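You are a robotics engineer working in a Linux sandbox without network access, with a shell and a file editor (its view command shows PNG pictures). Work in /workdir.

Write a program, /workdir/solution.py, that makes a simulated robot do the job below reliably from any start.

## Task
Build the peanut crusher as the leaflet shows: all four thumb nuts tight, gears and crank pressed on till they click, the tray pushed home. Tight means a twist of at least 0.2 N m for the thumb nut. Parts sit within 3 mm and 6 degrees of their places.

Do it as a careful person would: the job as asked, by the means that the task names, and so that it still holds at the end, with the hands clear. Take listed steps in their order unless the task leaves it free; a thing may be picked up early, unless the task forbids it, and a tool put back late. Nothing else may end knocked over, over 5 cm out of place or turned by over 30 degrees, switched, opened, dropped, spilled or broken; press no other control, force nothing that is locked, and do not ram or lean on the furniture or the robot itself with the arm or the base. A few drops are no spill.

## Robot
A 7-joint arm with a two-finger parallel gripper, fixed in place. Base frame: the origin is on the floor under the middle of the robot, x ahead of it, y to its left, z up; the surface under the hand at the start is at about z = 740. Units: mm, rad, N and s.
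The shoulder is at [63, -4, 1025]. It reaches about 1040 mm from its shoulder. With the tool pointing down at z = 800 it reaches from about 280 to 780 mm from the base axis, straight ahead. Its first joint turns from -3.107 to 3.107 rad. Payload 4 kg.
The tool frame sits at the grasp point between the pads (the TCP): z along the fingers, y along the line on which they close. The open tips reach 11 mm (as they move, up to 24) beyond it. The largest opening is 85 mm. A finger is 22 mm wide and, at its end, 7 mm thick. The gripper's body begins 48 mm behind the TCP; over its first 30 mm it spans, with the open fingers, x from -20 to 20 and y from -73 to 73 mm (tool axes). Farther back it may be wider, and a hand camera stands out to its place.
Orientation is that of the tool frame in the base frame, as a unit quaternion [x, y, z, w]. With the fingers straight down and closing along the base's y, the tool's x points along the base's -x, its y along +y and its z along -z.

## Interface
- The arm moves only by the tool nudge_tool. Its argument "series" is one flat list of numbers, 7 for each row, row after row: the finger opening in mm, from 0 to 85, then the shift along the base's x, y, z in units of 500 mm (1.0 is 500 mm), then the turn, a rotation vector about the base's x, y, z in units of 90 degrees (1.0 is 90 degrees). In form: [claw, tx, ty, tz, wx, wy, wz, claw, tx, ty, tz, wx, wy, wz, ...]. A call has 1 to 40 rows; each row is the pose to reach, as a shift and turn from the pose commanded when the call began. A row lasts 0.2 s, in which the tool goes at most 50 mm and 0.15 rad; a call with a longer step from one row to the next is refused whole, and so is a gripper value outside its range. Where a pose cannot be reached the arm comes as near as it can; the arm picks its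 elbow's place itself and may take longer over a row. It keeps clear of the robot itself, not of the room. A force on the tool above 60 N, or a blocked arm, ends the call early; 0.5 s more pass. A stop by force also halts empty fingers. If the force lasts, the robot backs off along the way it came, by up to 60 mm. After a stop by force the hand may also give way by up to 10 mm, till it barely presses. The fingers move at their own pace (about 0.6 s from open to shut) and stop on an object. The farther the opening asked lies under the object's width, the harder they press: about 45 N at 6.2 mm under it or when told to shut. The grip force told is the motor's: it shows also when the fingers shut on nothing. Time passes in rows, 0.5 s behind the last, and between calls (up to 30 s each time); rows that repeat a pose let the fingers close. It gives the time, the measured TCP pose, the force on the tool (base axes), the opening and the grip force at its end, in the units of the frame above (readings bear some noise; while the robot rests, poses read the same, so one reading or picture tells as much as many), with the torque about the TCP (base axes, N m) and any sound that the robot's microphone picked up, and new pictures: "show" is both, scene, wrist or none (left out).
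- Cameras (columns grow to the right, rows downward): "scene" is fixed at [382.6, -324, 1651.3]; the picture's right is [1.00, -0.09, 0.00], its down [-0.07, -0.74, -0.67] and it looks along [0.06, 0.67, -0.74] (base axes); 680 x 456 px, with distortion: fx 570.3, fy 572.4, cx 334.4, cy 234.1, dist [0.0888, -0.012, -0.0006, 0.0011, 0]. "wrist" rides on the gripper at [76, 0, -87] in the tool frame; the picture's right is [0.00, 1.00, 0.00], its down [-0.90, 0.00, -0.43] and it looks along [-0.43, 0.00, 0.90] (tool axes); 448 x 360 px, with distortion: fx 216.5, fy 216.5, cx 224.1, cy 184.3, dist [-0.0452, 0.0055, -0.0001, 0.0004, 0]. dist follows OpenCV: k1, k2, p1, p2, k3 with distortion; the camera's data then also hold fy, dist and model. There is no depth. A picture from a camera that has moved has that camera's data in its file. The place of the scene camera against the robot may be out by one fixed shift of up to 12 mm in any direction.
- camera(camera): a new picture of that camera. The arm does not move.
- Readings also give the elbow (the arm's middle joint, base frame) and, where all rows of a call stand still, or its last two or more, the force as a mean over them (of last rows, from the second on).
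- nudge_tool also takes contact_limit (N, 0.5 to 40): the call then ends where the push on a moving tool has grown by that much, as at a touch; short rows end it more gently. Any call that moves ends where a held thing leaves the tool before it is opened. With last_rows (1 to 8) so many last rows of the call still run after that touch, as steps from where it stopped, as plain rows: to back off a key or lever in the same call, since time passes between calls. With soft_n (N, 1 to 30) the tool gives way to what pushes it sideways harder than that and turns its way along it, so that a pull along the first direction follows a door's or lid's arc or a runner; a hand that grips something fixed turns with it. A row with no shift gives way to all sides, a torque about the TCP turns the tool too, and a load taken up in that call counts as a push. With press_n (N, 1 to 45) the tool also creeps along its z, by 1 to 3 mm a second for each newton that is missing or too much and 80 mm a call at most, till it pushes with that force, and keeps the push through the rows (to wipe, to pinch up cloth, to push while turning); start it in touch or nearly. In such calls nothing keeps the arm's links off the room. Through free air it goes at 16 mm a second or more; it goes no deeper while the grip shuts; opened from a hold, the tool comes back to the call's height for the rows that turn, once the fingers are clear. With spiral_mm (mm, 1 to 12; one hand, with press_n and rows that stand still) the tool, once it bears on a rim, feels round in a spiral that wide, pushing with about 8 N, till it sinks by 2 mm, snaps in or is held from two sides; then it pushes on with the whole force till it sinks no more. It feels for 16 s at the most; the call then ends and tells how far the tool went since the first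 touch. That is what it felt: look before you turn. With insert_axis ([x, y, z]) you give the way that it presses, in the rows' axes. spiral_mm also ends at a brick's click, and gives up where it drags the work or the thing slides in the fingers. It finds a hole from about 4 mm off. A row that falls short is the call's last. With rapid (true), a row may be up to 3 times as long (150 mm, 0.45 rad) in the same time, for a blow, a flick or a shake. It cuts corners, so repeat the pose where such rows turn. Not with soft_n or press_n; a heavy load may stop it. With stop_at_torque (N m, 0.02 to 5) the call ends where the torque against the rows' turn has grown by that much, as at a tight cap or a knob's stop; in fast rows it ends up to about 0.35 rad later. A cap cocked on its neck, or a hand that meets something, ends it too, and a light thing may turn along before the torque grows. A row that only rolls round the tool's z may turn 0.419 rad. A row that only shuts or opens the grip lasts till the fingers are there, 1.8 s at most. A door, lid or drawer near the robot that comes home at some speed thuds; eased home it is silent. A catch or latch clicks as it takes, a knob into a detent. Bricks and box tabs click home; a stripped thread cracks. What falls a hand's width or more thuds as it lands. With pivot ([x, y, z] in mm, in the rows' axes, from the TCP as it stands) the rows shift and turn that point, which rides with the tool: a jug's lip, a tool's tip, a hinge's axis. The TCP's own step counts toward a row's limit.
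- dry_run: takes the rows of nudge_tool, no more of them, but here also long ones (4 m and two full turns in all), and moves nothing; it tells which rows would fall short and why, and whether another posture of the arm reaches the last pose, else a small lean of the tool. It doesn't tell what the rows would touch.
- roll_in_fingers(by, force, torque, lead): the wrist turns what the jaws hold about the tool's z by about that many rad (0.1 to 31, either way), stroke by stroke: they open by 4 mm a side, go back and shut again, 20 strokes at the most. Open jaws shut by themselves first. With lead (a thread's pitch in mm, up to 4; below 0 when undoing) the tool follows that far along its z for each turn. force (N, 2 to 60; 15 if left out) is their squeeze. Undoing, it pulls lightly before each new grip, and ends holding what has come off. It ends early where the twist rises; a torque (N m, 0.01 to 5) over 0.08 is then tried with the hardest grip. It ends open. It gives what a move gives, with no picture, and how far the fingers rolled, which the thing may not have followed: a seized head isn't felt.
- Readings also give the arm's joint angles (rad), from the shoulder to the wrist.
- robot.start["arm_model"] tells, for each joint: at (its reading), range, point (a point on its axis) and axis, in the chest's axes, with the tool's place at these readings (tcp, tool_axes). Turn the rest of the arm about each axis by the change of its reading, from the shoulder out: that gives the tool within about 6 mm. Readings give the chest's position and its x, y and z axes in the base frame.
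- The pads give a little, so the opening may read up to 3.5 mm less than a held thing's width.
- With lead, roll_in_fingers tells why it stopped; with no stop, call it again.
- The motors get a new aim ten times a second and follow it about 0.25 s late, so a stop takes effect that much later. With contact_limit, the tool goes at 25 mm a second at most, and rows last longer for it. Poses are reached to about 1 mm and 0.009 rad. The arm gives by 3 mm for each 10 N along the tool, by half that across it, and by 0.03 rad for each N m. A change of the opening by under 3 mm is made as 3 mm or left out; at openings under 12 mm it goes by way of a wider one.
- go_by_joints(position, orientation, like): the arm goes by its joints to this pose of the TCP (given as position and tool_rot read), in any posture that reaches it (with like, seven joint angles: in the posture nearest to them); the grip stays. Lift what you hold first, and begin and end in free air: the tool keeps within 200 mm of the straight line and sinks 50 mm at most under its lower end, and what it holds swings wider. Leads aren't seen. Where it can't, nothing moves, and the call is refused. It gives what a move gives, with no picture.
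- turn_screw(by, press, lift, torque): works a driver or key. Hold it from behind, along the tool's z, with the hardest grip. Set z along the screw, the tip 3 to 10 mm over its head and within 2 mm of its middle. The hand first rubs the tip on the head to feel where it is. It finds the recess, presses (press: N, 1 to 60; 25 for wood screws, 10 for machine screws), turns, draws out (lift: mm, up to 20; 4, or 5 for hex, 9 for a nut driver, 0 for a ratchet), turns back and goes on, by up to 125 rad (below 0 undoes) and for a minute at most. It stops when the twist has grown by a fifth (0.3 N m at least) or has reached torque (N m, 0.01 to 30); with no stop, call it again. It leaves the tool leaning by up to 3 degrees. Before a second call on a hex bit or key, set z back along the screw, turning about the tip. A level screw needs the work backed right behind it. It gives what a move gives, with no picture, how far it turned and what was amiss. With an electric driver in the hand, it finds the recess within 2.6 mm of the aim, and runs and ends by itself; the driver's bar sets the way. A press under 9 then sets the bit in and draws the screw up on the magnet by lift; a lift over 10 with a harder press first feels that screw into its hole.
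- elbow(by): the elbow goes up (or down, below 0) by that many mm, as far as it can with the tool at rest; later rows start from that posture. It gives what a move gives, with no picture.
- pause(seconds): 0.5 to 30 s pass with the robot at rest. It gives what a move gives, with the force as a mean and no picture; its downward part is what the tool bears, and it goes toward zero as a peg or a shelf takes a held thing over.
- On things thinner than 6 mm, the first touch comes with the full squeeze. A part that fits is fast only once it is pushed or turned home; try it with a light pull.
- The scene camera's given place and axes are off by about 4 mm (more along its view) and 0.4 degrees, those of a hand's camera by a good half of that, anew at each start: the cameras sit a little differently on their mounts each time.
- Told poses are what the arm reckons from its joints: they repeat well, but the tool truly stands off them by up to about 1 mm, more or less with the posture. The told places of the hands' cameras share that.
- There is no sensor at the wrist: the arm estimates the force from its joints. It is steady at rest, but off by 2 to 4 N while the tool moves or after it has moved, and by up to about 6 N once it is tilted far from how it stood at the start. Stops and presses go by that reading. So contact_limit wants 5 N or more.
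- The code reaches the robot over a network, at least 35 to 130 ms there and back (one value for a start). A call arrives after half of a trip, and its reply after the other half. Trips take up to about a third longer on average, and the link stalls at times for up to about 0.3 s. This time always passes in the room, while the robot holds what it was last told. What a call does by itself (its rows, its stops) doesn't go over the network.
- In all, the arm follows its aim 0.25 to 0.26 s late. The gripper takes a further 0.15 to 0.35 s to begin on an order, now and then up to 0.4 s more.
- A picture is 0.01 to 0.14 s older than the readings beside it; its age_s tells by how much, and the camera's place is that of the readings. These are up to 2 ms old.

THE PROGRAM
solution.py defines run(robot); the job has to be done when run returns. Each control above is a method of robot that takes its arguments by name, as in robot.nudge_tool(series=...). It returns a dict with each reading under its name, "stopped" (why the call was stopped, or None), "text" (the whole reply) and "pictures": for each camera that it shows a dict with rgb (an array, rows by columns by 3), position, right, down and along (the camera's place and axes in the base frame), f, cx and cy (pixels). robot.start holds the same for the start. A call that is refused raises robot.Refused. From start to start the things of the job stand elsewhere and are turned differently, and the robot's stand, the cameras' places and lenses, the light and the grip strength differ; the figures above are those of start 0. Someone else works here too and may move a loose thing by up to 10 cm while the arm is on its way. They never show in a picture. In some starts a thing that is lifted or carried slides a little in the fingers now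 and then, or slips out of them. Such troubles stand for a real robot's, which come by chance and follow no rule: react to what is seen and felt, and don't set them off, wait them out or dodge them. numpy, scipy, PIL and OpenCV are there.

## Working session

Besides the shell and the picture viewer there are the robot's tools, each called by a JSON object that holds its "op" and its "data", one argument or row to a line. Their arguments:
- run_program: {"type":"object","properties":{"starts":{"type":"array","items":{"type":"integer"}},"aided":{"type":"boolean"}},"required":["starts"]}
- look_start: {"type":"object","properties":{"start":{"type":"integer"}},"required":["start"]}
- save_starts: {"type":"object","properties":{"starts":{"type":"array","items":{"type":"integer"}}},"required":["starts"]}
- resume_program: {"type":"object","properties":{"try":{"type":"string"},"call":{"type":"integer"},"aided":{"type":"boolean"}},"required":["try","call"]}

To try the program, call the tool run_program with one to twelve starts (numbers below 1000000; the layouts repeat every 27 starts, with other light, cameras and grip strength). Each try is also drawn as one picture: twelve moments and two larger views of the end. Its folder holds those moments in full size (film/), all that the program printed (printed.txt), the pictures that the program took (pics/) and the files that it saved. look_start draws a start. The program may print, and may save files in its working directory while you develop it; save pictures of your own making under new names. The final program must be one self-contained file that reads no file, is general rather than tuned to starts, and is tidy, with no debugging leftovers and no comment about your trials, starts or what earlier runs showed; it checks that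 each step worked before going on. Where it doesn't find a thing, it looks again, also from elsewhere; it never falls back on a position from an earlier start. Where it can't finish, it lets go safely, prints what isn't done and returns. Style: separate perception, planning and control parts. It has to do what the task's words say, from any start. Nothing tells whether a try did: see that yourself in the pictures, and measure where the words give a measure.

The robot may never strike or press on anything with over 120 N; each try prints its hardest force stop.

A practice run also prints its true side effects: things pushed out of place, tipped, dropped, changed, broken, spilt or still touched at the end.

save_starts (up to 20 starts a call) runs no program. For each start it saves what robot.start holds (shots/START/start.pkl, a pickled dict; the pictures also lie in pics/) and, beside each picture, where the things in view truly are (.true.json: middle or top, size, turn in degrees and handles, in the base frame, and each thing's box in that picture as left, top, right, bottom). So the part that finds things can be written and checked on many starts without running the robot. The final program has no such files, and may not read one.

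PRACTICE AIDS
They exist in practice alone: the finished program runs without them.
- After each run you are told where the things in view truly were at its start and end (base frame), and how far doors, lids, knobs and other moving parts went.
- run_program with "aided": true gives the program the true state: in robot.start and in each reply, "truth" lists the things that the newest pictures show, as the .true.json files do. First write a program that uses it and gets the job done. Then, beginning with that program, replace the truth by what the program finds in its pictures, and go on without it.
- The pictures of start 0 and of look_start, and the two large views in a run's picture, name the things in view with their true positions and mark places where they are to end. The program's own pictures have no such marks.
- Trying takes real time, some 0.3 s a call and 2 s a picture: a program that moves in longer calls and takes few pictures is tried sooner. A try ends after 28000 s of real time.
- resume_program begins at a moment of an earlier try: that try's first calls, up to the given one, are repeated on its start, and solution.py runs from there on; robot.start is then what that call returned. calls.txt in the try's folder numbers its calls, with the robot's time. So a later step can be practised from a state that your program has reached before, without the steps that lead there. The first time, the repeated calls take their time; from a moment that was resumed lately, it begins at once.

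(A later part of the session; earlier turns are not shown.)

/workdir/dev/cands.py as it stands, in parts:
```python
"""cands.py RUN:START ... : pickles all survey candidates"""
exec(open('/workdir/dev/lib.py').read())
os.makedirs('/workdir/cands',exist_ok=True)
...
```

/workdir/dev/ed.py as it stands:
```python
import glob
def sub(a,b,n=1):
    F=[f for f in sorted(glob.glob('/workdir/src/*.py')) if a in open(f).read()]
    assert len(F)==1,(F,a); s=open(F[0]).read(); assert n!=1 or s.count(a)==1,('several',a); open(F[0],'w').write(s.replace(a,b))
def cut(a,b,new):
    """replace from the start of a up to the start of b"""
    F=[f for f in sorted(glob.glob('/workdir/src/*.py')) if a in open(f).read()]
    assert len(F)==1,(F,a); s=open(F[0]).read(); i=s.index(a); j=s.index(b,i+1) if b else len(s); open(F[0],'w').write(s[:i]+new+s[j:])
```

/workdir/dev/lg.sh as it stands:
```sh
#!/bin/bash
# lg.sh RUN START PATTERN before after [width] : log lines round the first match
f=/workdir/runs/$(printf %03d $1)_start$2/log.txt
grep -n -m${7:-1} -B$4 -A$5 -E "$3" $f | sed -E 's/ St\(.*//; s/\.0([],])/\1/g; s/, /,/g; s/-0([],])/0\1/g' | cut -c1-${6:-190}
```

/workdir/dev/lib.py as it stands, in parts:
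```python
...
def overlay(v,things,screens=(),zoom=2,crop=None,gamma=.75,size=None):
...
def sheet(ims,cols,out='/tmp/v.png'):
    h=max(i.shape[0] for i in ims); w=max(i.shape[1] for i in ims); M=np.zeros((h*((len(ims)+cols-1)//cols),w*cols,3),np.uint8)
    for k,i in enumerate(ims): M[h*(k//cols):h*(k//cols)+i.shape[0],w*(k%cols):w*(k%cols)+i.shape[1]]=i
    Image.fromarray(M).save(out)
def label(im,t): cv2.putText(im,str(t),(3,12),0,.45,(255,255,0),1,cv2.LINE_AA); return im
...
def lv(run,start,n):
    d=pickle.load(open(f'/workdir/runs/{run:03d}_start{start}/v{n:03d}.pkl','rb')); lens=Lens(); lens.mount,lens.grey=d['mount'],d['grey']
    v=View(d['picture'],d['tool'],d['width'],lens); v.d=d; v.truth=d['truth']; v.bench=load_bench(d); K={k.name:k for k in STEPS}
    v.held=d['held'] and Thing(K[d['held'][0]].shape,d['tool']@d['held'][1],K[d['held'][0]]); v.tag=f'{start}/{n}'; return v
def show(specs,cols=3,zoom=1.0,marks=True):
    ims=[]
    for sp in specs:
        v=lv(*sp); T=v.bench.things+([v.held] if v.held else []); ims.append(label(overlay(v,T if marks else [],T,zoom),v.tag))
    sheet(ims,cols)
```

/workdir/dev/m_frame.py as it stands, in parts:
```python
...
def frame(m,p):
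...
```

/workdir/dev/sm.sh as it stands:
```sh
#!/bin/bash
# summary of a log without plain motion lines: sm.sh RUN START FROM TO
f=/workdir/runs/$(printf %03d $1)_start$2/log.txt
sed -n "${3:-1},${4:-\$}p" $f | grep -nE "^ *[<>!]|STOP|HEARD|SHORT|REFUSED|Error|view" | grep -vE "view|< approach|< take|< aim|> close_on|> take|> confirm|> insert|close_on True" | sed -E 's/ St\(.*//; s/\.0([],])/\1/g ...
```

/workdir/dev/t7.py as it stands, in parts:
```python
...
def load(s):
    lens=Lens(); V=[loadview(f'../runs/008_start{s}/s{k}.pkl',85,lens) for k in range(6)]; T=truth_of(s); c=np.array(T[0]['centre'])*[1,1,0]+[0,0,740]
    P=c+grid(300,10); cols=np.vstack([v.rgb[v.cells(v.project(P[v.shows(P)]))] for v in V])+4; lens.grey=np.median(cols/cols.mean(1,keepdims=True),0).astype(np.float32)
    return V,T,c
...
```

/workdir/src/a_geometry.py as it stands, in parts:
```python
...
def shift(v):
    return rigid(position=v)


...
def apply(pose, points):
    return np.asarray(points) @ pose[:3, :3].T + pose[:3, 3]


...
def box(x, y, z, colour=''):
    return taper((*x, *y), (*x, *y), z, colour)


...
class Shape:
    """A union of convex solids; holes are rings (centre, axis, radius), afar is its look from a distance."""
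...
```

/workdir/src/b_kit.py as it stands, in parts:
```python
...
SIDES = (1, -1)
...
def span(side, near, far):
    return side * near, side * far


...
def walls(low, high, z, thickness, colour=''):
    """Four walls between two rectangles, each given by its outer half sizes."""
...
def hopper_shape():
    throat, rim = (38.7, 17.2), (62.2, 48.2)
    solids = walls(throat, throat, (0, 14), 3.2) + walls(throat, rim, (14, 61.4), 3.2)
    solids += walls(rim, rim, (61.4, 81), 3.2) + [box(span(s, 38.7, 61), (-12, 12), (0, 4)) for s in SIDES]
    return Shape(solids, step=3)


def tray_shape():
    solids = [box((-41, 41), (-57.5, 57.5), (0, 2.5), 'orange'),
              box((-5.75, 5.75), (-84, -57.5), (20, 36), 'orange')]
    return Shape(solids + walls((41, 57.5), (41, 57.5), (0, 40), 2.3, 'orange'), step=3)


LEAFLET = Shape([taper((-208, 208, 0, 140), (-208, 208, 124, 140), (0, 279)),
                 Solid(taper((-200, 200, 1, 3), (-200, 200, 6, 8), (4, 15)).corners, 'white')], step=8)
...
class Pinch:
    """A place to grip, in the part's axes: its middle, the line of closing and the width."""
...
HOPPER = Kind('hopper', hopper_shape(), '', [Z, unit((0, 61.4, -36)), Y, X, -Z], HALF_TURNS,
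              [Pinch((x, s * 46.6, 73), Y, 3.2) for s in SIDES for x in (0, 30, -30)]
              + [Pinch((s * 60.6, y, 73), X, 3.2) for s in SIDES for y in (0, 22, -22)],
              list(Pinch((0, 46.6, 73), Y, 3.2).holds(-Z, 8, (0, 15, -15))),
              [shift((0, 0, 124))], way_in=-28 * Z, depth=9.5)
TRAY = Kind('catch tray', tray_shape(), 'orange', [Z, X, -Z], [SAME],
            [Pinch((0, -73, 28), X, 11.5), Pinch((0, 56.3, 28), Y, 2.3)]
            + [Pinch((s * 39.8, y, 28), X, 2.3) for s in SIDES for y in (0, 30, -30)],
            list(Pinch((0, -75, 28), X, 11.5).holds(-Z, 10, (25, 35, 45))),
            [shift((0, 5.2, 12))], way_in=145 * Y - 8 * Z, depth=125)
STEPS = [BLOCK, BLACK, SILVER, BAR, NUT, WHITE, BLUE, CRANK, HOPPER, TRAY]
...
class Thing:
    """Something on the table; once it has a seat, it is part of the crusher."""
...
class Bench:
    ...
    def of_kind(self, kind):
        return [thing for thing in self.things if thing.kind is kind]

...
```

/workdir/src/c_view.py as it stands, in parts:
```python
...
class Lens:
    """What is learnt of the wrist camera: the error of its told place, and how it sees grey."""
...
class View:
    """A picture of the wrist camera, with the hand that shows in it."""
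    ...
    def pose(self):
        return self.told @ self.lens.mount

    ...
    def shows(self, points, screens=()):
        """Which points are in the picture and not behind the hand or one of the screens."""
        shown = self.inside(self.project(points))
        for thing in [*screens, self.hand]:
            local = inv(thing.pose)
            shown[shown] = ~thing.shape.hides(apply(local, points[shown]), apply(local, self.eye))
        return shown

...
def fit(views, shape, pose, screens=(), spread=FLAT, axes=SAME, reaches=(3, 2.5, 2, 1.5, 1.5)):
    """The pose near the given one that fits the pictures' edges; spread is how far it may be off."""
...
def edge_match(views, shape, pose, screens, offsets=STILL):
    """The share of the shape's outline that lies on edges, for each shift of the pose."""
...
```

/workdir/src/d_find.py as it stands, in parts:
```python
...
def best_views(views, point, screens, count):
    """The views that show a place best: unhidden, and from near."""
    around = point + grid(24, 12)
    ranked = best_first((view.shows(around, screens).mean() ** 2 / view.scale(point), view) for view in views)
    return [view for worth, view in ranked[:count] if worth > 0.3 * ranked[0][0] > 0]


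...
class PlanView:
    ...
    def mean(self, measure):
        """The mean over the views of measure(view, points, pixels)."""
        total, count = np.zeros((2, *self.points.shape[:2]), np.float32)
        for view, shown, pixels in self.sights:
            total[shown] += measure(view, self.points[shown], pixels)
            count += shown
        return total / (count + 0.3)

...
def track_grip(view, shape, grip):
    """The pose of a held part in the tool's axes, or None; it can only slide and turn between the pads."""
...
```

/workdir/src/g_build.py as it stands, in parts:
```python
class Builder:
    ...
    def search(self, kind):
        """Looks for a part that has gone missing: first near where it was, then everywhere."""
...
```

```bash
cd /workdir/dev; for s in 124 127; do n=$(grep -n "> fit hopper" ../runs/027_start$s/log.txt | head -1 | cut -d: -f1); ./sm.sh 27 $s $n | head -40; echo; done; cat /tmp/cands.log; ls ../cands
```

```text
1:> fit hopper [0,0,124,0,0,0]
7: < sight [665.1,41.2,741,33.4,0.1,-0.1] q 0.76 moved [-0.6,0,0.8]  yaw -146.0 err [0.1,1.3,1.5]
10: < sight [665.3,41.8,741.4,33.4,0.1,-0.1] q 0.76 moved [0.2,0.6,0.3]  yaw -146.0 err [0.3,1.8,1.9]
23: < track_grip [-0.5,-45.9,88.9,-179.8,0,-179.4] q 0.74 slid [-0.23,0.66,-0.32] [-0.6,0,0.2]
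24: < track_frame [394.7,297.5,740.2,-97.8,0,0] q 0.63  yaw -97.0 err [-0.3,1.4,0.7]
32: < track_frame [394.6,297.7,739.2,-97.8,0,0.1] q 0.73  yaw -97.0 err [-0.4,1.7,-0.3]
34:> fit catch tray [0,5.2,12,0,0,0]
40: < sight [762.8,157.3,740,-143.7,0,0] q 0.57 moved [-1.7,-0.5,0]  yaw -144.0 err [-2.1,2,0]
54: < track_grip [-56.5,0.2,76.4,-90.2,-0.1,156] q 0.59 slid [-3.95,0.19,2.51] [-0.1,-1,-0.2]
55: < track_frame None 
56: ! aim Setback the frame is not where it was
57: ! insert Setback the frame is not where it was
58:! fit Setback the frame is not where it was
59:> search_frame
64:! search_frame Setback the arm did not get through
65:> search_frame
74:> put_down
79: < track_grip [-66.5,-0.3,67.4,-90,0.1,165] q 0.55 slid [-10,-0.5,-9.04] [0.3,-9,0.2]
83:> fit catch tray [0,5.2,12,0,0,0]
87: < sight [759.3,162.7,739.9,-144.3,0,0] q 0.60 moved [-3.7,4.7,-0.1]  yaw -144.0 err [-1.4,2.5,-0.2]
101: < track_grip [-56,0,75.4,-90,0,155.9] q 0.59 slid [-3.43,0,1.44] [0,-0.9,0]
102: < track_frame None 
103: ! aim Setback the frame is not where it was
104: ! insert Setback the frame is not where it was
105:! fit Setback the frame is not where it was
106:> search_frame
113:! search_frame Setback the arm did not get through
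114:> search_frame
123:> put_down
128: < track_grip [-67.7,-0.4,65.6,-89.9,0,167.8] q 0.55 slid [-11.66,-0.42,-9.79] [0,-11.9,0.1]
132:> fit catch tray [0,5.2,12,0,0,0]
136: < sight [756.7,167.9,739.9,-143.9,0,0.1] q 0.62 moved [-3.6,5.3,0]  yaw -144.0 err [-2.1,2.6,-0.1]
150: < track_grip [-58,0.4,75.9,-90,-0.3,156] q 0.57 slid [-5.11,0.36,2.37] [-0.3,-1,0]
151: < track_frame None 
152: ! aim Setback the frame is not where it was
153: ! insert Setback the frame is not where it was
154:! fit Setback the frame is not where it was
155:> search_frame
165:> put_down
170: < track_grip [-67.8,0.2,68.4,-90,-0.2,165.5] q 0.54 slid [-9.74,-0.19,-7.55] [0.1,-9.5,0]

1:> fit hopper [0,0,124,0,0,0]
8: < sight [804,-112.6,741.9,140.1,0.1,-0.1] q 0.75 moved [-1,-0.1,1.5]  yaw 140.0 err [0.9,0.4,2.4]
21: < track_grip [-21.9,-46.4,88.7,-180,15.4,-179.8] q 0.74 slid [-1.13,0.24,-0.26] [-0.2,-0.4,0]
22: < track_frame [596.2,229.9,740.3,-127.4,0,0] q 0.56  yaw -127.0 err [-0.8,0.8,0.8]
30: < track_frame [596.5,230,739.5,-127.6,0,-0.1] q 0.79  yaw -127.0 err [-0.4,0.9,0]
32:> fit catch tray [0,5.2,12,0,0,0]
38: < sight [752.6,46.7,740.4,-48.3,0,0.1] q 0.62 moved [-0.1,-0.7,0.3]  yaw -48.0 err [-0.4,-0.2,0.3]
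55: < track_grip [-55.3,0,75.9,-90,0.2,155.6] q 0.59 slid [-2.85,0.01,1.9] [0.2,-0.6,0]
56: < track_frame None 
57: ! aim Setback the frame is not where it was
58: ! insert Setback the frame is not where it was
59:! fit Setback the frame is not where it was
60:> search_frame
71:> put_down
75: < track_grip [-60.1,0.1,73.4,-90.4,0.5,159.4] q 0.58 slid [-4.79,0.07,-2.54] [0.3,-3.8,-0.4]
79:> fit catch tray [0,5.2,12,0,0,0]
84: < sight [751.6,45.5,740.2,-48.2,0,0.1] q 0.62 moved [-1.8,-1.4,-0.1]  yaw -49.0 err [0.7,1.7,0.2]
101: < track_grip [-55.7,0.2,74.2,-89.9,0,155.2] q 0.57 slid [-2.89,0.21,-0.18] [0,-0.2,0.1]
102: < track_frame None 
103: ! aim Setback the frame is not where it was
104: ! insert Setback the frame is not where it was
105:! fit Setback the frame is not where it was
106:> search_frame
117:> put_down
121: < track_grip [-60,0.5,73.2,-90.4,0.1,159] q 0.55 slid [-4.28,0.25,-1.01] [0.1,-3.7,-0.4]
125:> fit catch tray [0,5.2,12,0,0,0]
130: < sight [751.2,44.2,740.1,-48.1,0,0.1] q 0.62 moved [-1.8,-2.1,-0.1]  yaw -49.0 err [0.3,1.3,0.1]
147: < track_grip [-54.5,0,75,-90,0.2,155.1] q 0.57 slid [-2.01,-0.01,1.29] [0.2,-0.1,0]
148: < track_frame None 
149: ! aim Setback the frame is not where it was
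150: ! insert Setback the frame is not where it was
151:! fit Setback the frame is not where it was
152:> search_frame
163:> put_down
167: < track_grip [-58.4,-0.2,74.7,-90.4,0.5,157.6] q 0.61 slid [-3.89,-0.16,-0.3] [0.3,-2.5,-0.4]
171:> fit catch tray [0,5.2,12,0,0,0]
176: < sight [750,42.8,740,-47.4,0,0.2] q 0.63 moved [-2.2,-1.6,-0.1]  yaw -48.0 err [0.2,0.8,0]
193: < track_grip [-52.3,0.4,79.1,-90,0.1,151.4] q 0.58 slid [0.77,0.36,5.16] [0.1,3.6,0]
194: < track_frame None 
195: ! aim Setback the frame is not where it was

24_113.pkl
24_114.pkl
24_115.pkl
24_116.pkl
24_117.pkl
25_118.pkl
25_119.pkl
25_120.pkl
25_121.pkl
25_122.pkl
25_123.pkl
26_118.pkl
26_120.pkl
26_124.pkl
26_125.pkl
26_126.pkl
26_127.pkl
```

View /workdir/runs/027_start127/film.png

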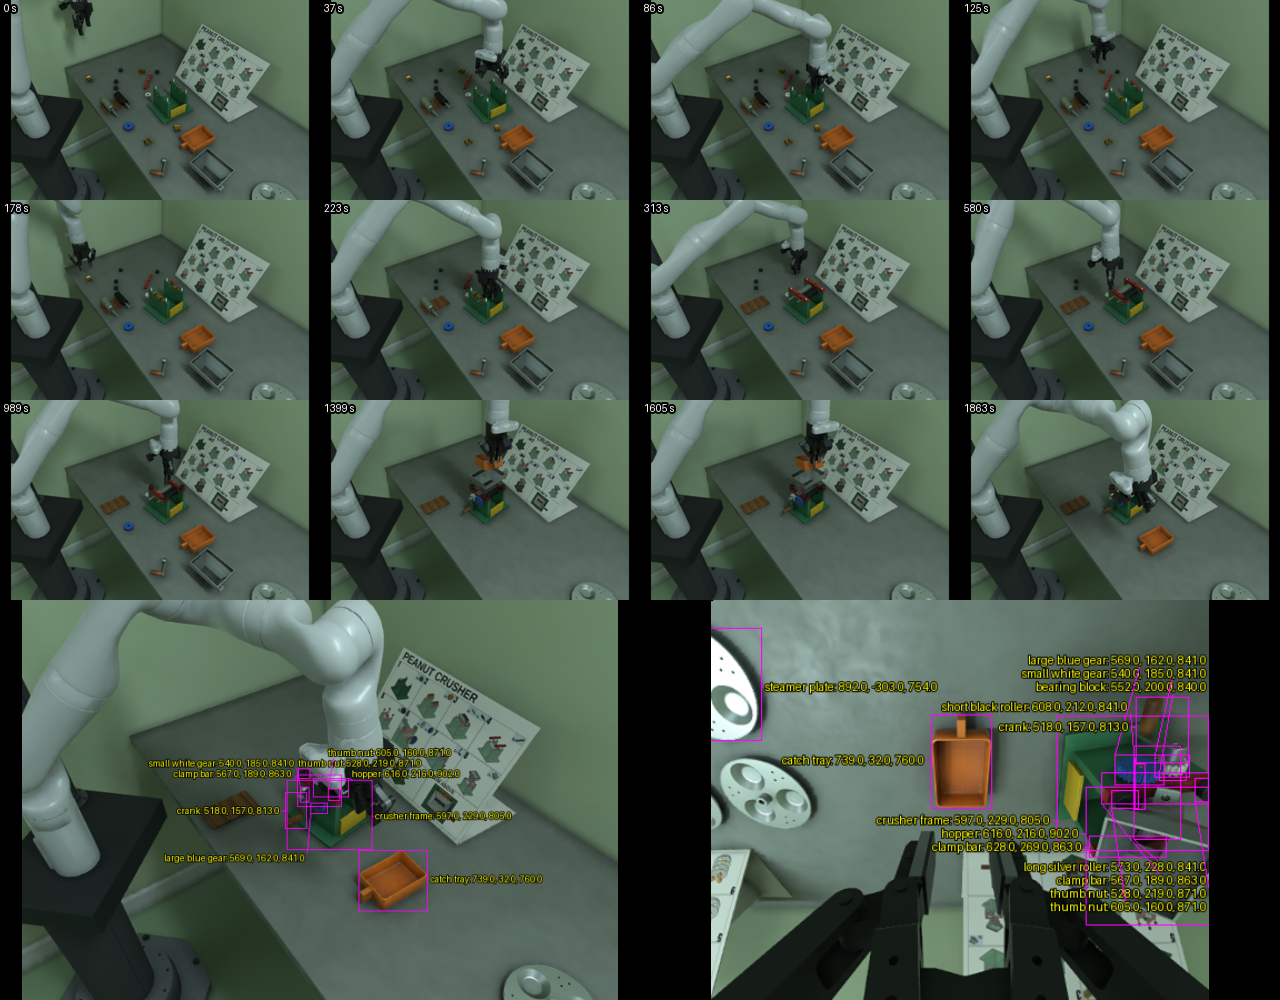

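```bash
cd /workdir/dev; for s in 124 125 126 127; do f=../runs/027_start$s/log.txt; grep "seat_in_view" $f | tail -4 | sed -E 's/\.0([],])/\1/g; s/, /,/g' | cut -c1-200; n=$(grep -B3 -m1 "track_frame None" $f | grep -oE "view [0-9]+" | tail -1); echo $s $n; done; ./lg.sh 27 127 "> insert .*0.0, 0.0, 124" 0 14 200
```

```text
  < seat_in_view [72.5,-18.7,101,-90,-26,-90] (0.4s) q 0.59 off [-1,-0.1,0.4] [-0.8,0.5,0.2] TRUE [366,224,841] yaw 172.0 err [0.6,-2.1,-0.3]
  < seat_in_view [72.5,18.7,101,90,-26,90] (0.5s) q 0.46 off [-1.8,0.1,0.4] [0.1,0.4,-1.3] 
  < seat_in_view [80,-18.7,101,0,0,-92] (0.3s) q 0.53 off [-1.3,-0.6,1.6] [0.3,0.3,0.6] 
  < seat_in_view [0,0,124,0,0,0] (0.0s) q 0.84 off [-0.4,0.4,-0] [0.4,0.3,-0] TRUE [395,296,901] yaw -98.0 err [-0.6,1.7,2.7]
124 view 68
  < seat_in_view [72.5,-18.7,101,90,66,90] (0.3s) q 0.61 off [-0.8,0.2,0.1] [-0.8,0.2,0.3] TRUE [598,123,841] yaw 179.0 err [0.4,-1.7,-0.1]
  < seat_in_view [72.5,18.7,101,90,-58,90] (0.6s) q 0.45 off [-2,-0,0.4] [-0.8,0.1,1] 
  < seat_in_view [80,-18.7,101,0,0,-92] (0.2s) q 0.49 off [-1.3,-0.1,1.1] [-0.1,-0.2,0.2] 
  < seat_in_view [0,0,124,0,0,0] (0.0s) q 0.78 off [-0.1,0.1,-0.3] [0.1,0.1,-0] TRUE [619,196,901] yaw 89.0 err [0.4,1.1,3]
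125 view 74
  < seat_in_view [72.5,-18.7,101,90,-58,90] (0.3s) q 0.63 off [-0.2,0.1,0.8] [0.6,0.1,-0] TRUE [442,-366,841] yaw -67.0 err [0.9,-0.4,-0.2]
  < seat_in_view [72.5,18.7,101,90,70,90] (0.5s) q 0.56 off [-1.7,0.2,0.3] [-0.2,0,-0.7] 
  < seat_in_view [80,-18.7,101,0,0,-92] (0.3s) q 0.51 off [-1.1,0.5,0.7] [0.1,-0.3,-0.3] 
  < seat_in_view [0,0,124,0,0,0] (0.0s) q 0.83 off [-0.2,-0.5,0.1] [-0.4,0.1,-0] TRUE [521,-355,901] yaw 23.0 err [-0.6,1.2,2.9]
126 view 83
  < seat_in_view [72.5,-18.7,101,-90,42,-90] (0.4s) q 0.67 off [-1.6,-0,-0.1] [0.6,1,-0.3] TRUE [537,182,841] yaw 142.0 err [-1.7,-2.1,0.3]
  < seat_in_view [72.5,18.7,101,-90,-58,-90] (0.5s) q 0.51 off [-1.6,0.5,-0.3] [-0.5,0.1,-0.2] 
  < seat_in_view [80,-18.7,101,0,0,-92] (0.3s) q 0.49 off [-1.1,0,1] [0.4,-0.5,0.5] 
  < seat_in_view [0,0,124,0,0,0] (0.0s) q 0.86 off [0.1,-0.2,-0.2] [-0.1,-0.1,0] TRUE [597,229,901] yaw -127.0 err [-0.3,0.9,3]
127 view 65
590: > insert
591-  #339 t1286 16r o0 d[-138.4,346.2,128] err[0,0.4,0.4]  p[633.3,200,991.5] F[1.7,-1,-1.4] w2.7 q[0,0.7,-0.5,1.2,0.2,1.1,0.5]
592-  #340 t1287 2r o0 d[0,-0.1,-7.8] err[-0.2,0.3,0.2]  p[633.1,199.9,983.6] F[0.8,-0.5,-0.6] w2.7 q[0,0.7,-0.5,1.2,0.2,1.1,0.5]
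593-   view 62
594-   < track_grip [-21.9,-46.4,88.7,-180,15.4,-179.8] (0.1s) q 0.74 slid [-1.13,0.24,-0.26] [-0.2,-0.4,0]
595-   < track_frame [596.2,229.9,740.3,-127.4,0,0] (1.8s) q 0.56 TRUE [597,229,805] yaw -127.0 err [-0.8,0.8,0.8]
596-  < aim
597-  #342 t1291 2r o0 d[-1.5,-0.2,-14.4] err[-0.2,0.3,0]  p[631.5,199.8,969.1] F[0.2,-0.2,-1.2] w2.7 q[0,0.7,-0.5,1.3,0.2,1,0.5]
598-  #343 t1293 6r o0 d[0.1,-0.1,-16.5] err[0.6,0.1,1.7] {'contact_limit': 8} p[632.3,199.6,954.3] F[1.1,-0.2,3.1] w2.7 q[0,0.7,-0.5,1.3,0.2,1,0.5]
599-  #344 t1294 4r o21 d[0,0,0] err[0,-0.2,-1.4]  p[632.3,199.4,952.9] F[-0.2,-0.6,0.5] w20.7 q[0,0.7,-0.5,1.3,0.2,1,0.5]
600-  #345 t1296 5r o21 d[-11.1,-14.7,66.4] err[-0.6,-0.1,-1]  p[620.6,184.7,1019.5] F[0.5,-1.5,-2.5] w20.7 q[-0.1,0.6,-0.5,1.2,0.2,1.2,0.5]
601- > confirm hopper@[596.6,229.5,863,-127.5,-0.3,0.1]
602-  view 63
603-  < track_frame [596.5,230,739.5,-127.6,0,-0.1] (2.7s) q 0.79 TRUE [597,229,805] yaw -127.0 err [-0.4,0.9,0]
604-  < seat_in_view [0,0,124,0,0,0] (0.0s) q 0.86 off [0.1,-0.2,-0.2] [-0.1,-0.1,0] TRUE [597,229,901] yaw -127.0 err [-0.3,0.9,3]
```

```bash
cd /workdir/dev; cat > /tmp/t.py <<'EOF'
exec(open('/workdir/dev/lib.py').read())
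show([(27,124,68),(27,125,74),(27,126,83),(27,127,65)],2,1.4)
for sp in [(27,124,68),(27,125,74),(27,126,83),(27,127,65)]:
    v=lv(*sp); print(edge_match([v],v.bench.crusher,v.bench.frame.pose,[v.held]))
EOF
python3 /tmp/t.py; ./lg.sh 27 127 "> search_frame" 22 14 210
```

```text
[0.]
[0.04]
[0.01]
[0.]
611-   < sight [752.6,46.7,740.4,-48.3,0,0.1] (0.8s) q 0.62 moved [-0.1,-0.7,0.3] TRUE [743,38,760] yaw -48.0 err [-0.4,-0.2,0.3]
612-  < approach Move(catch tray@[752.6,46.7,740.4,-48.3,0,0.1]
613-  > close_on catch tray@[752.6,46.7,740.4,-48.3,0,0.1]
614-   #351 t1312 3r o30 d[11.8,11.4,-36] err[0.3,0.3,0.4]  p[684.3,-14.1,812.6] F[1.1,-1.2,-0.7] w29.9 q[-0.2,0.8,0,1.5,-0.6,0.6,-1.8]
615-   #352 t1314 5r o30 d[9.4,8.4,-27.2] err[0.3,0.2,-0.1] {'contact_limit': 10} p[693.8,-5.8,784.9] F[-1.7,-0.9,1.2] w29.9 q[-0.2,0.9,0,1.5,-0.6,0.6,-1.8]
616-   #353 t1316 4r o4 d[0,0,0] err[0.2,-0.1,0.1]  p[693.8,-6,785.1] F[-1.2,-0.6,0.8] w12.1 q[-0.2,0.9,0,1.5,-0.6,0.6,-1.8]
617-  < close_on True (0.0s) 
618-  #354 t1318 4r o4 d[-0.1,0,30] err[-0.1,-0.1,-0.3]  p[693.4,-6.1,814.7] F[0,-0.6,-2] w12.1 q[-0.2,0.8,0,1.5,-0.6,0.6,-1.8]
619- < take Move(catch tray@[752.6,46.7,740.4,-48.3,0,0.1]
620- > insert
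621-  #355 t1319 4r o4 d[-0.1,-0.1,78.8] err[-0.1,0.5,0.2]  p[693.3,-5.6,893.9] F[0.1,-0.2,-0.4] w12.1 q[-0.1,0.7,0.1,1.4,-0.5,0.8,-1.9]
622-  #356 t1321 JOINTS err[-0.1,0.3,0.2] dq0.57  p[667.1,59.2,1050.8] F[0.9,-0.3,-1.2] w12.1 q[-0.2,0.6,-0.4,1.1,0,1.2,-1.9]
623-  #357 t1325 JOINTS err[-0.5,0,0.4] dq0.78  p[589,179.5,1081.7] F[0.5,-0.2,-1.7] w12.1 q[0.2,0.6,-0.2,1,0,1.5,-1]
624-  #358 t1332 JOINTS err[0.3,0.3,-0.6] dq0.59  p[448.7,331.6,1048.2] F[1.3,-1.3,0.4] w12.1 q[1.1,0.5,0.4,1.2,0.1,1.4,1.1]
625-  #359 t1333 JOINTS err[0,0.3,-0.3] dq0.46  p[423.1,363.7,1031.7] F[-0.4,-2.3,-0.7] w12.1 q[1.3,0.5,0.4,1.3,0.3,1.3,1.5]
626-  #360 t1336 9r o4 d[0,-0.1,-227.1] err[0.5,-0.1,-0.3]  p[423.6,363.3,804.6] F[-1.8,-1.3,1.3] w12.1 q[1.3,0.8,0.4,1.6,0.2,0.8,1.3]
627-   view 65
628-   < track_grip [-55.3,0,75.9,-90,0.2,155.6] (0.1s) q 0.59 slid [-2.85,0.01,1.9] [0.2,-0.6,0]
629-   < track_frame None (15.9s) 
630-  ! aim Setback the frame is not where it was
631- ! insert Setback the frame is not where it was
632-! fit Setback the frame is not where it was
633:> search_frame
634- #362 t1353 5r o4 d[-23.1,17.9,63.2] err[0.3,0.5,0.6]  p[400.4,381.8,868.6] F[-0.6,-1.2,-0.7] w12.1 q[1.3,0.7,0.4,1.6,0.2,1,1.3]
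635- #363 t1355 3r o4 d[0.2,0.4,36.8] err[-0.7,-0.1,0.2]  p[399.7,381.7,905.1] F[-0.9,0.2,-0.4] w12.1 q[1.3,0.7,0.4,1.5,0.2,1.1,1.3]
636- #364 t1358 12r o4 d[164.5,-93.5,157.3] err[0.3,0,-0.1]  p[565.1,288.3,1062.1] F[-1.1,-0.9,0.5] w12.1 q[0.6,0.7,0.3,0.8,-0.2,1.7,1.7]
637- #365 t1359 3r o4 d[-0.1,0,-46.4] err[-1.7,1.9,3.8]  p[563.1,290.2,1019.6] F[-1.4,0,7] w12.1 q[0.7,0.7,0.3,1,-0.2,1.5,1.7]
638- view 66
639- #367 t1360 3r o4 d[0,0,41.7] err[1.7,-2.2,-4.3]  p[564.8,288,1057] F[-0.6,-1.1,0.3] w12.1 q[0.6,0.7,0.3,0.8,-0.2,1.6,1.7]
640- #368 t1364 15r o4 d[35.2,-57.5,15.6] err[-0.1,0,0.3]  p[599.9,230.5,1072.9] F[1.1,-0.7,0.7] w12.1 q[0.6,0.7,0.6,0.7,-0.4,1.8,0.2]
641- #369 t1367 14r o4 d[28.4,-59,-10.3] err[-0.8,0.1,0.5]  p[627.6,171.7,1062.9] F[-0.5,-2.1,0.5] w12.1 q[0.6,0.8,0.9,0.7,-0.6,1.8,-1.1]
642- #370 t1368 3r o4 d[0.2,0,-46.6] err[0.4,-0.7,3.5]  p[628.8,170.9,1019.3] F[0.1,-2.4,5.1] w12.1 q[0.6,0.8,0.9,0.9,-0.6,1.6,-1]
643- view 67
644-> put_down
645- #372 t1399 3r o4 d[0,0,49.9] err[-0.7,0.8,-3.5]  p[628.1,171.7,1065.7] F[0,-0.8,-0.6] w12.1 q[0.6,0.8,0.9,0.7,-0.6,1.8,-1.1]
646- #373 t1403 17r o4 d[65.4,-177.7,-250.7] err[0,-0.6,0.2]  p[693.5,-6.6,815.2] F[1.4,-0.1,-0.6] w12.1 q[0.3,1,0.8,1.5,-1.3,1,-1.4]
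647- view 68
```

View /tmp/v.png

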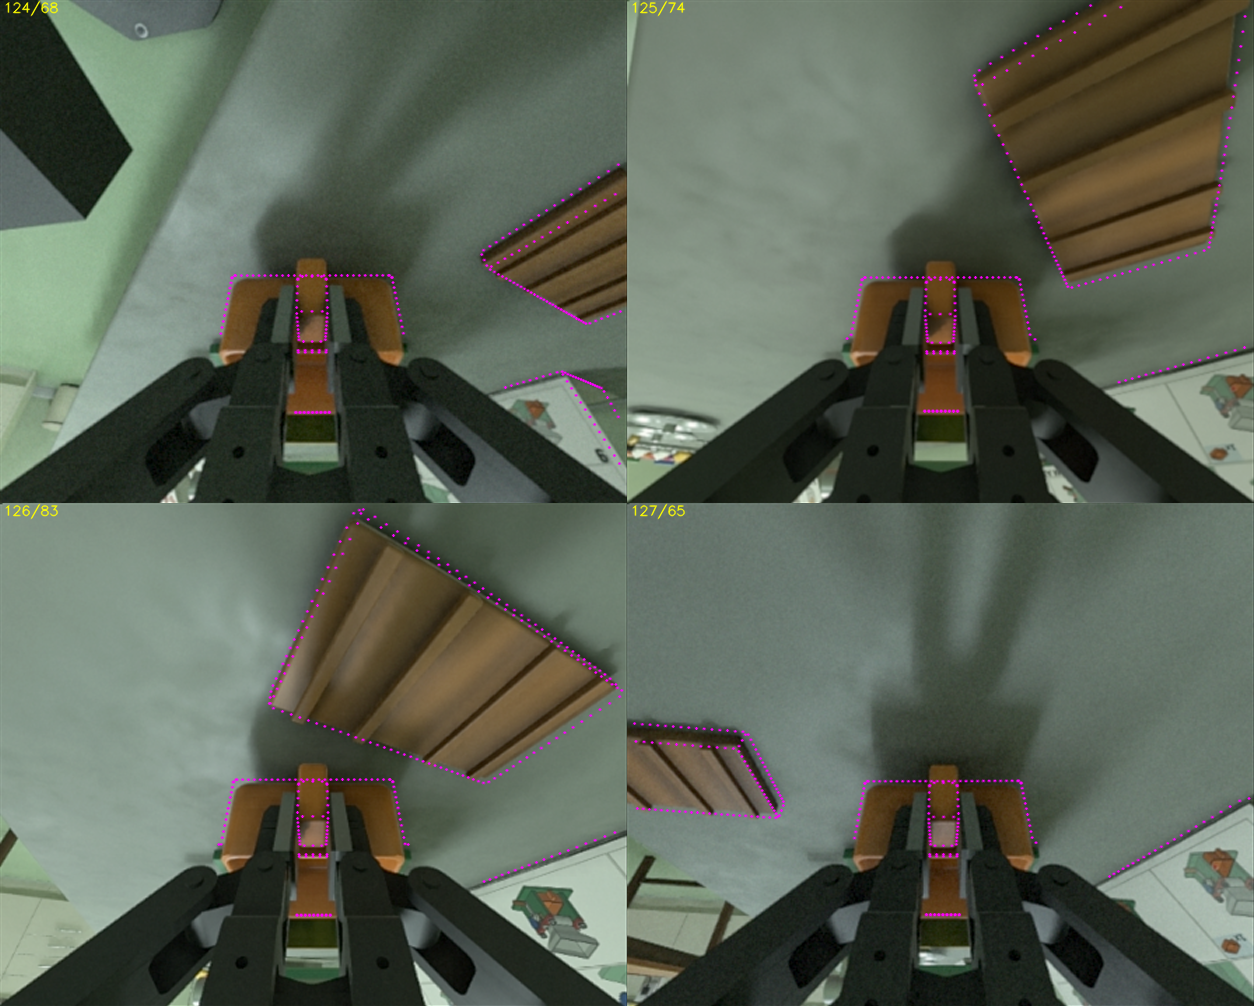

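```bash
cd /workdir/dev; cat > /tmp/t.py <<'EOF'
exec(open('/workdir/dev/lib.py').read())
C=[]
for run,s in [(27,124),(27,125),(27,126),(27,127),(25,118),(25,120),(25,121),(25,123)]:
    for f in sorted(glob.glob(f'/workdir/runs/{run:03d}_start{s}/v*.pkl'))[10:]:
        d=pickle.load(open(f,'rb')); T=[p for n,p,_ in d['things'] if n=='catch tray']
        if not T: continue
        lens=Lens(); lens.mount=d['mount']; v=View(d['picture'],d['tool'],d['width'],lens); P=apply(T[0],TRAY.shape.corners)
        if v.shows(P).mean()>.95:
            e=apply(inv(T[0]),v.eye)-(0,-70,20); C.append((norm(e),abs(e[0])/norm(e),e[2]/norm(e),run,s,int(f[-7:-4])))
C.sort(key=lambda c:c[0]/(0.2+c[1])); ims=[]
for c in C[:4]+sorted(C)[:2]:
    v=lv(*c[3:]); t=v.bench.of_kind(TRAY)[0]; t.pose=fit([v],t.shape,t.pose); print(np.round(c,2))
    a=overlay(v,[t],size=400); ims.append(a)
sheet(ims,3)
EOF
python3 /tmp/t.py
```

```text
[312.75   0.77   0.61  27.   126.    30.  ]
[355.88   0.76   0.61  27.   125.    29.  ]
[360.41   0.77   0.6   27.   126.    31.  ]
[201.54   0.34   0.93  25.   121.    68.  ]
[201.54   0.34   0.93  25.   121.    68.  ]
[230.04   0.05   0.96  27.   125.    13.  ]
```

View /tmp/v.png

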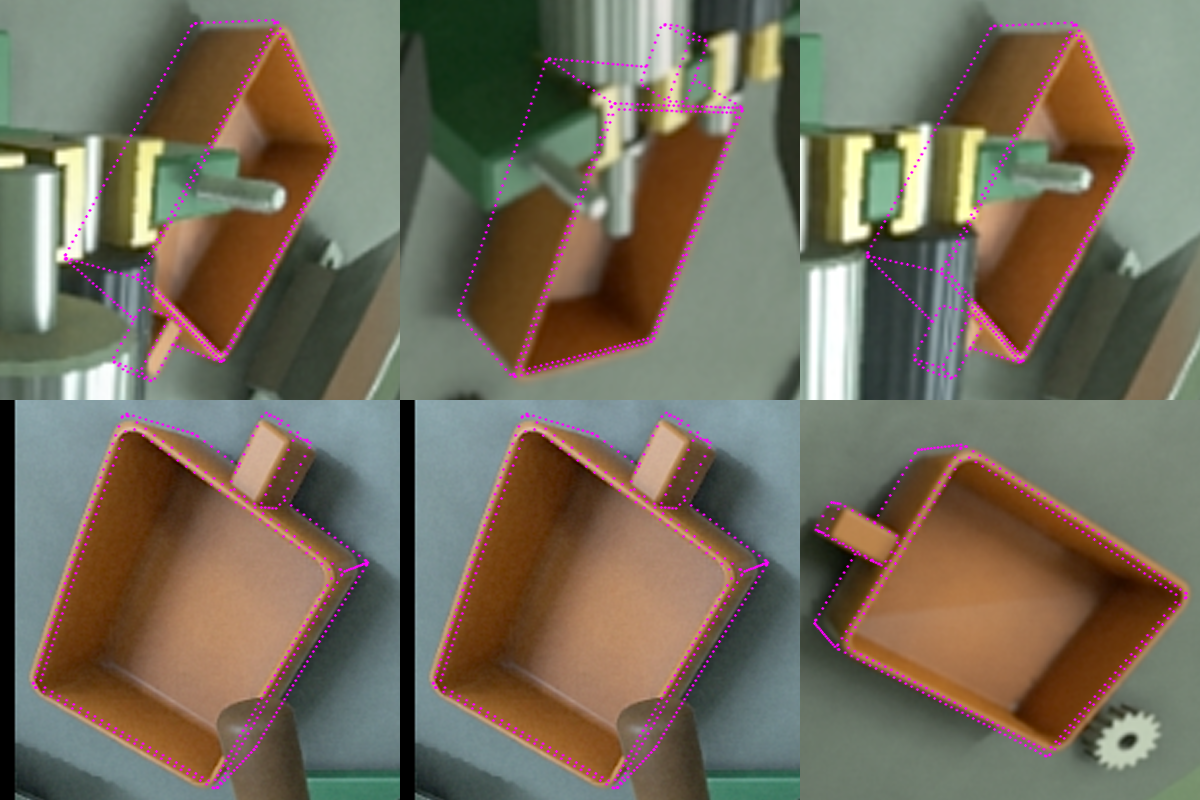

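```bash
cd /workdir/dev; cat > /tmp/t.py <<'EOF'
exec(open('/workdir/dev/lib.py').read())
import re
def views_of(name):
    out=[]
    for s in (124,125,126,127):
        L=open(f'/workdir/runs/027_start{s}/log.txt').read().split('\n')
        for i,l in enumerate(L):
            if '< sight' in l and 'TRUE' in l and (name=='hopper')==(', 780.0]' in l) and (', 780.0]' in l or ', 760.0]' in l):
                out.append(lv(27,s,int(re.search(r'view (\d+)',L[i-1])[1])))
    return out
def tray(inset,h0,h1,end,top=40):
    low=(41-inset,57.5-inset)
    return Shape([box((-low[0],low[0]),(-low[1],low[1]),(0,2.5),'orange'),box((-5.75,5.75),(-end,-56),(h0,h1),'orange')]+walls(low,(41,57.5),(0,top),2.3,'orange'),step=3)
V=views_of('tray')[::2]; H=[lv(27,*a) for a in ((124,68),(125,74),(126,83),(127,65))]
for p in [(0,20,36,84),(0,4,36,84),(1.5,4,36,84),(1.5,8,36,84),(1.5,12,36,84),(2.5,6,36,84),(1.5,6,36,82),(1.5,6,34,82),(1.5,6,34,84),(1.5,6,32,84),(1.5,6,36,82,39)]:
    S=tray(*p); q=[edge_match([v],S,fit([v],S,v.bench.of_kind(TRAY)[0].pose,reaches=(6,4,3,2,1.5,1.5)),[])[0] for v in V]
    G=[track_grip(v,S,inv(v.hand.pose)@v.held.pose) for v in H]
    print(p,np.mean(q).round(3),np.mean([edge_match([v],S,v.hand.pose@g,[])[0] for v,g in zip(H,G)]).round(3),np.mean([(g-inv(v.hand.pose)@v.held.pose)[:3,3] for v,g in zip(H,G)],0))
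def hopper(a,b,top):
    throat, rim = (38.7, 17.2), (a,b)
    solids = walls(throat, throat, (0, 14), 3.2) + walls(throat, rim, (14, 61.4), 3.2)
    solids += walls(rim, rim, (61.4, top), 3.2) + [box(span(s, 38.7, 61), (-12, 12), (3, 7)) for s in SIDES]
    return Shape(solids, step=3)
V=views_of('hopper')
for p in [(62.2,48.2,81),(62.8,48.8,81),(63.2,49.2,81),(62.2,48.2,83),(62.6,48.6,82)]:
    S=hopper(*p); P=[fit([v],S,v.bench.of_kind(HOPPER)[0].pose,spread=(30,30,30,.002,.002,1),reaches=(6,4,3,2,1.5,1.5)) for v in V]
    print(p,np.mean([edge_match([v],S,x,[])[0] for v,x in zip(V,P)]).round(3),np.array([x[2,3] for x in P]))
EOF
python3 /tmp/t.py
```

```text
(0, 20, 36, 84) 0.606 0.555 [-2.74  0.01  1.39]
(0, 4, 36, 84) 0.606 0.545 [-2.52 -0.05  1.18]
(1.5, 4, 36, 84) 0.611 0.559 [-1.08  0.01 -0.03]
(1.5, 8, 36, 84) 0.619 0.575 [-1.11  0.    0.01]
(1.5, 12, 36, 84) 0.627 0.594 [-1.08  0.01 -0.  ]
(2.5, 6, 36, 84) 0.6 0.567 [-0.26 -0.08 -0.5 ]
(1.5, 6, 36, 82) 0.617 0.574 [-0.86  0.03 -0.3 ]
(1.5, 6, 34, 82) 0.622 0.575 [-1.01  0.06 -0.11]
(1.5, 6, 34, 84) 0.608 0.559 [-1.12  0.02  0.03]
(1.5, 6, 32, 84) 0.603 0.56 [-1.    0.07 -0.12]
(1.5, 6, 36, 82, 39) 0.599 0.539 [-0.61  0.06 -0.55]
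(62.2, 48.2, 81) 0.771 [741.64 741.56 741.89 741.73 742.13 741.58 741.96 743.41]
(62.8, 48.8, 81) 0.76 [739.72 739.61 740.18 739.8  740.14 739.38 740.   741.15]
(63.2, 49.2, 81) 0.746 [738.39 738.23 738.99 738.49 738.8  737.9  738.62 739.64]
(62.2, 48.2, 83) 0.752 [739.69 739.52 740.26 739.65 740.11 740.06 740.05 741.56]
(62.6, 48.6, 82) 0.759 [739.49 739.32 739.88 739.46 739.91 739.47 739.85 741.09]
```

```bash
cd /workdir/dev; python3 - <<'EOF'
from ed import *
sub("throat, rim = (38.7, 17.2), (62.2, 48.2)","throat, rim = (38.7, 17.2), (62.7, 48.7)")
sub("(-12, 12), (0, 4)) for s in SIDES]","(-12, 12), (3, 7)) for s in SIDES]")
sub("Pinch((x, s * 46.6, 73)","Pinch((x, s * 47.1, 73)")
sub("Pinch((s * 60.6, y, 73)","Pinch((s * 61.1, y, 73)")
sub("Pinch((0, 46.6, 73)","Pinch((0, 47.1, 73)")
sub("[shift((0, 0, 124))], way_in=-28 * Z","[shift((0, 0, 121))], way_in=-28 * Z")
cut("def tray_shape():","LEAFLET = ",'''def tray_shape():
    solids = [box((-39.5, 39.5), (-56, 56), (0, 2.5), 'orange'), box((-5.75, 5.75), (-82.5, -56), (11, 35), 'orange')]
    return Shape(solids + walls((39.5, 56), (41, 57.5), (0, 40), 2.3, 'orange'), step=3)


''')
EOF
cat > /tmp/t.py <<'EOF'
exec(open('/workdir/dev/lib.py').read())
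import collections
R=collections.defaultdict(lambda:([],[]))
for f in sorted(glob.glob('/workdir/cands/*.pkl')):
    run,s=map(int,os.path.basename(f)[:-4].split('_')); C,things=pickle.load(open(f,'rb'))
    T=[t for n in range(10) for t in pickle.load(open(f'/workdir/runs/{run:03d}_start{s}/v{n:03d}.pkl','rb'))['truth'] or ()]
    K={k.name:k for k in STEPS}
    for name in K:
        cs=[np.array(t['centre']) for t in T if t['name']==name]
        allc=[(np.array(t['centre']),t['name']) for t in T]
        mine=[(q,apply(p,K[name].shape.centre)) for n,q,p,_ in C if n==name]
        if not cs:
            cs=[apply(p,K[name].shape.centre) for n,p,_ in things if n==name]
        U=[]
        for c in cs:
            if not any(norm(c-u)<5 for u in U): U.append(c)
        for c in U: R[name][0].append((round(max([q for q,x in mine if norm((x-c)[:2])<15],default=0),2),s))
        F=[(round(q,2),s,min(allc,key=lambda a:norm(a[0]-x))[1][:9]+str(int(min(norm(a[0]-x) for a in allc)))) for q,x in mine if all(norm((x-c)[:2])>=15 for c in U)]
        if F: R[name][1].append(max(F))
for n,(t,f) in R.items(): print(n,'TRUE',[(float(a),b) for a,b in sorted(t)[:5]],'FALSE',[(float(a),b,c) for a,b,c in sorted(f)[::-1][:4]])
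EOF
python3 /tmp/t.py; grep -E "take_stock|find_parts" ../runs/027_start118/log.txt | cut -c1-80 | tail -12
```

```text
bearing block TRUE [(0.56, 116), (0.56, 125), (0.59, 120), (0.6, 113), (0.6, 115)] FALSE []
short black roller TRUE [(0.0, 120), (0.51, 115), (0.55, 123), (0.55, 124), (0.57, 116)] FALSE [(0.56, 120, 'short bla16'), (0.4, 123, 'hopper20'), (0.38, 124, 'thumb nut214'), (0.38, 118, 'hopper79')]
long silver roller TRUE [(0.0, 122), (0.43, 113), (0.45, 124), (0.46, 120), (0.47, 116)] FALSE [(0.43, 122, 'long silv32'), (0.39, 121, 'thumb nut110'), (0.36, 120, 'clamp bar14'), (0.32, 120, 'clamp bar14')]
clamp bar TRUE [(0.73, 115), (0.73, 115), (0.74, 118), (0.74, 120), (0.74, 124)] FALSE [(0.09, 116, 'catch tra43'), (0.07, 117, 'catch tra31'), (0.06, 125, 'catch tra27'), (0.05, 123, 'catch tra37')]
thumb nut TRUE [(0.58, 115), (0.64, 113), (0.69, 113), (0.7, 115), (0.7, 116)] FALSE [(0.43, 121, 'catch tra62'), (0.42, 127, 'catch tra63'), (0.42, 113, 'hopper422'), (0.41, 126, 'catch tra66')]
small white gear TRUE [(0.51, 115), (0.54, 118), (0.54, 126), (0.55, 118), (0.57, 120)] FALSE [(0.59, 120, 'hopper202'), (0.58, 120, 'hopper202'), (0.54, 122, 'hopper231'), (0.54, 115, 'hopper238')]
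large blue gear TRUE [(0.75, 115), (0.78, 121), (0.78, 125), (0.81, 123), (0.82, 114)] FALSE []
crank TRUE [(0.49, 122), (0.5, 113), (0.53, 116), (0.55, 126), (0.57, 120)] FALSE [(0.55, 118, 'catch tra44'), (0.53, 118, 'catch tra44'), (0.51, 125, 'catch tra45'), (0.49, 123, 'catch tra34')]
hopper TRUE [(0.65, 116), (0.66, 113), (0.66, 120), (0.68, 115), (0.68, 120)] FALSE [(0.55, 123, 'small whi150'), (0.54, 119, 'hopper305'), (0.52, 121, 'small whi139'), (0.51, 124, 'bearing b168')]
catch tray TRUE [(0.62, 115), (0.65, 113), (0.65, 119), (0.65, 124), (0.67, 120)] FALSE [(0.1, 117, 'long silv50')]
  < find_parts [large blue gear@[709.0, -48.0, 746.0, 59.5, 0.0, -0.0]] (0.9s) 
  < find_parts [crank@[771.9, -125.7, 750.1, 149.5, 0.0, -0.0]] (3.6s) 
  < find_parts [small white gear@[673.2, 54.1, 746.2, 179.9, -0.0, 0.0]] (2.7s) 
  < find_parts [bearing block@[429.3, 238.7, 740.7, 68.1, -0.0, -0.0], bearing b
  < find_parts [thumb nut@[264.7, 443.1, 740.5, -0.0, 0.0, 0.0], thumb nut@[248.
 < take_stock False (31.5s) 
  < find_parts [] (2.7s) 
 < take_stock False (2.7s) 
  < find_parts [] (3.5s) 
 < take_stock False (3.5s) 
  < find_parts [] (4.5s) 
 < take_stock False (4.5s) 
```

```bash
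cd /workdir/dev; grep -E "find_parts" ../runs/027_start118/log.txt | sed -E 's/, -?0\.0, -?0\.0\]/]/g' | cut -c1-260 | head -12; cat > /tmp/t.py <<'EOF'
exec(open('/workdir/dev/lib.py').read())
K={k.name:k for k in STEPS}; ims=[]
for run,s,name in [(26,118,'crank'),(26,125,'crank'),(25,123,'hopper'),(25,119,'hopper'),(25,121,'hopper'),(25,121,'thumb nut'),(24,113,'thumb nut'),(25,121,'long silver roller'),(25,122,'long silver roller'),(25,120,'short black roller'),(25,123,'short black roller'),(24,115,'small white gear')]:
    C,things=pickle.load(open(f'/workdir/cands/{run}_{s}.pkl','rb')); V=[lv(run,s,n) for n in range(6)]; last=lv(run,s,10)
    for v in V: v.lens=last.lens
    T=[t for v in V for t in v.truth]; cs=[np.array(t['centre']) for t in T if t['name']==name] or [apply(p,K[name].shape.centre) for n,p,_ in things if n==name]
    q,p=max([(q,p) for n,q,p,_ in C if n==name and all(norm((apply(p,K[name].shape.centre)-c)[:2])>=15 for c in cs)],key=lambda a:a[0])
    t=Thing(K[name].shape,p); v=best_views(V,t.centre,[],1)[0]
    big=Thing(Shape([box((-1.6*t.shape.radius-15,1.6*t.shape.radius+15),(-1.6*t.shape.radius-15,1.6*t.shape.radius+15),(0,1))],step=300),shift(t.centre))
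    ims.append(label(overlay(v,[t,big],size=290),f'{s} {name} {q:.2f}'))
sheet(ims,4)
EOF
python3 /tmp/t.py
```

```text
 < find_parts [frame@[570.4, 193.7, 740.0, -35.3, -0.0, -0.1]] (4.0s) 
  < find_parts [catch tray@[762.4, 126.0, 740.3, 142.5]] (1.3s) 
  < find_parts [short black roller@[358.9, 329.3, 765.2, -43.4]] (6.4s) 
  < find_parts [long silver roller@[309.2, 277.2, 765.3, -42.7]] (2.3s) 
  < find_parts [hopper@[854.7, 6.3, 740.4, 27.6, -0.1, -0.1]] (5.5s) 
  < find_parts [clamp bar@[620.0, 357.4, 740.9, 68.8], clamp bar@[543.1, 547.9, 740.6, 144.2]] (2.7s) 
  < find_parts [large blue gear@[709.0, -48.0, 746.0, 59.5]] (0.9s) 
  < find_parts [crank@[771.9, -125.7, 750.1, 149.5]] (3.6s) 
  < find_parts [small white gear@[673.2, 54.1, 746.2, 179.9]] (2.7s) 
  < find_parts [bearing block@[429.3, 238.7, 740.7, 68.1], bearing block@[461.3, 119.5, 740.5, 131.4], bearing block@[503.4, 449.6, 740.5, 150.3], bearing block@[446.9, 484.7, 740.4, 117.4]] (2.8s) 
  < find_parts [thumb nut@[264.7, 443.1, 740.5, -0.0], thumb nut@[248.0, 511.1, 740.1, -0.0], thumb nut@[358.9, 557.3, 740.1, 0.1]] (1.5s) 
  < find_parts [] (2.7s) 
```

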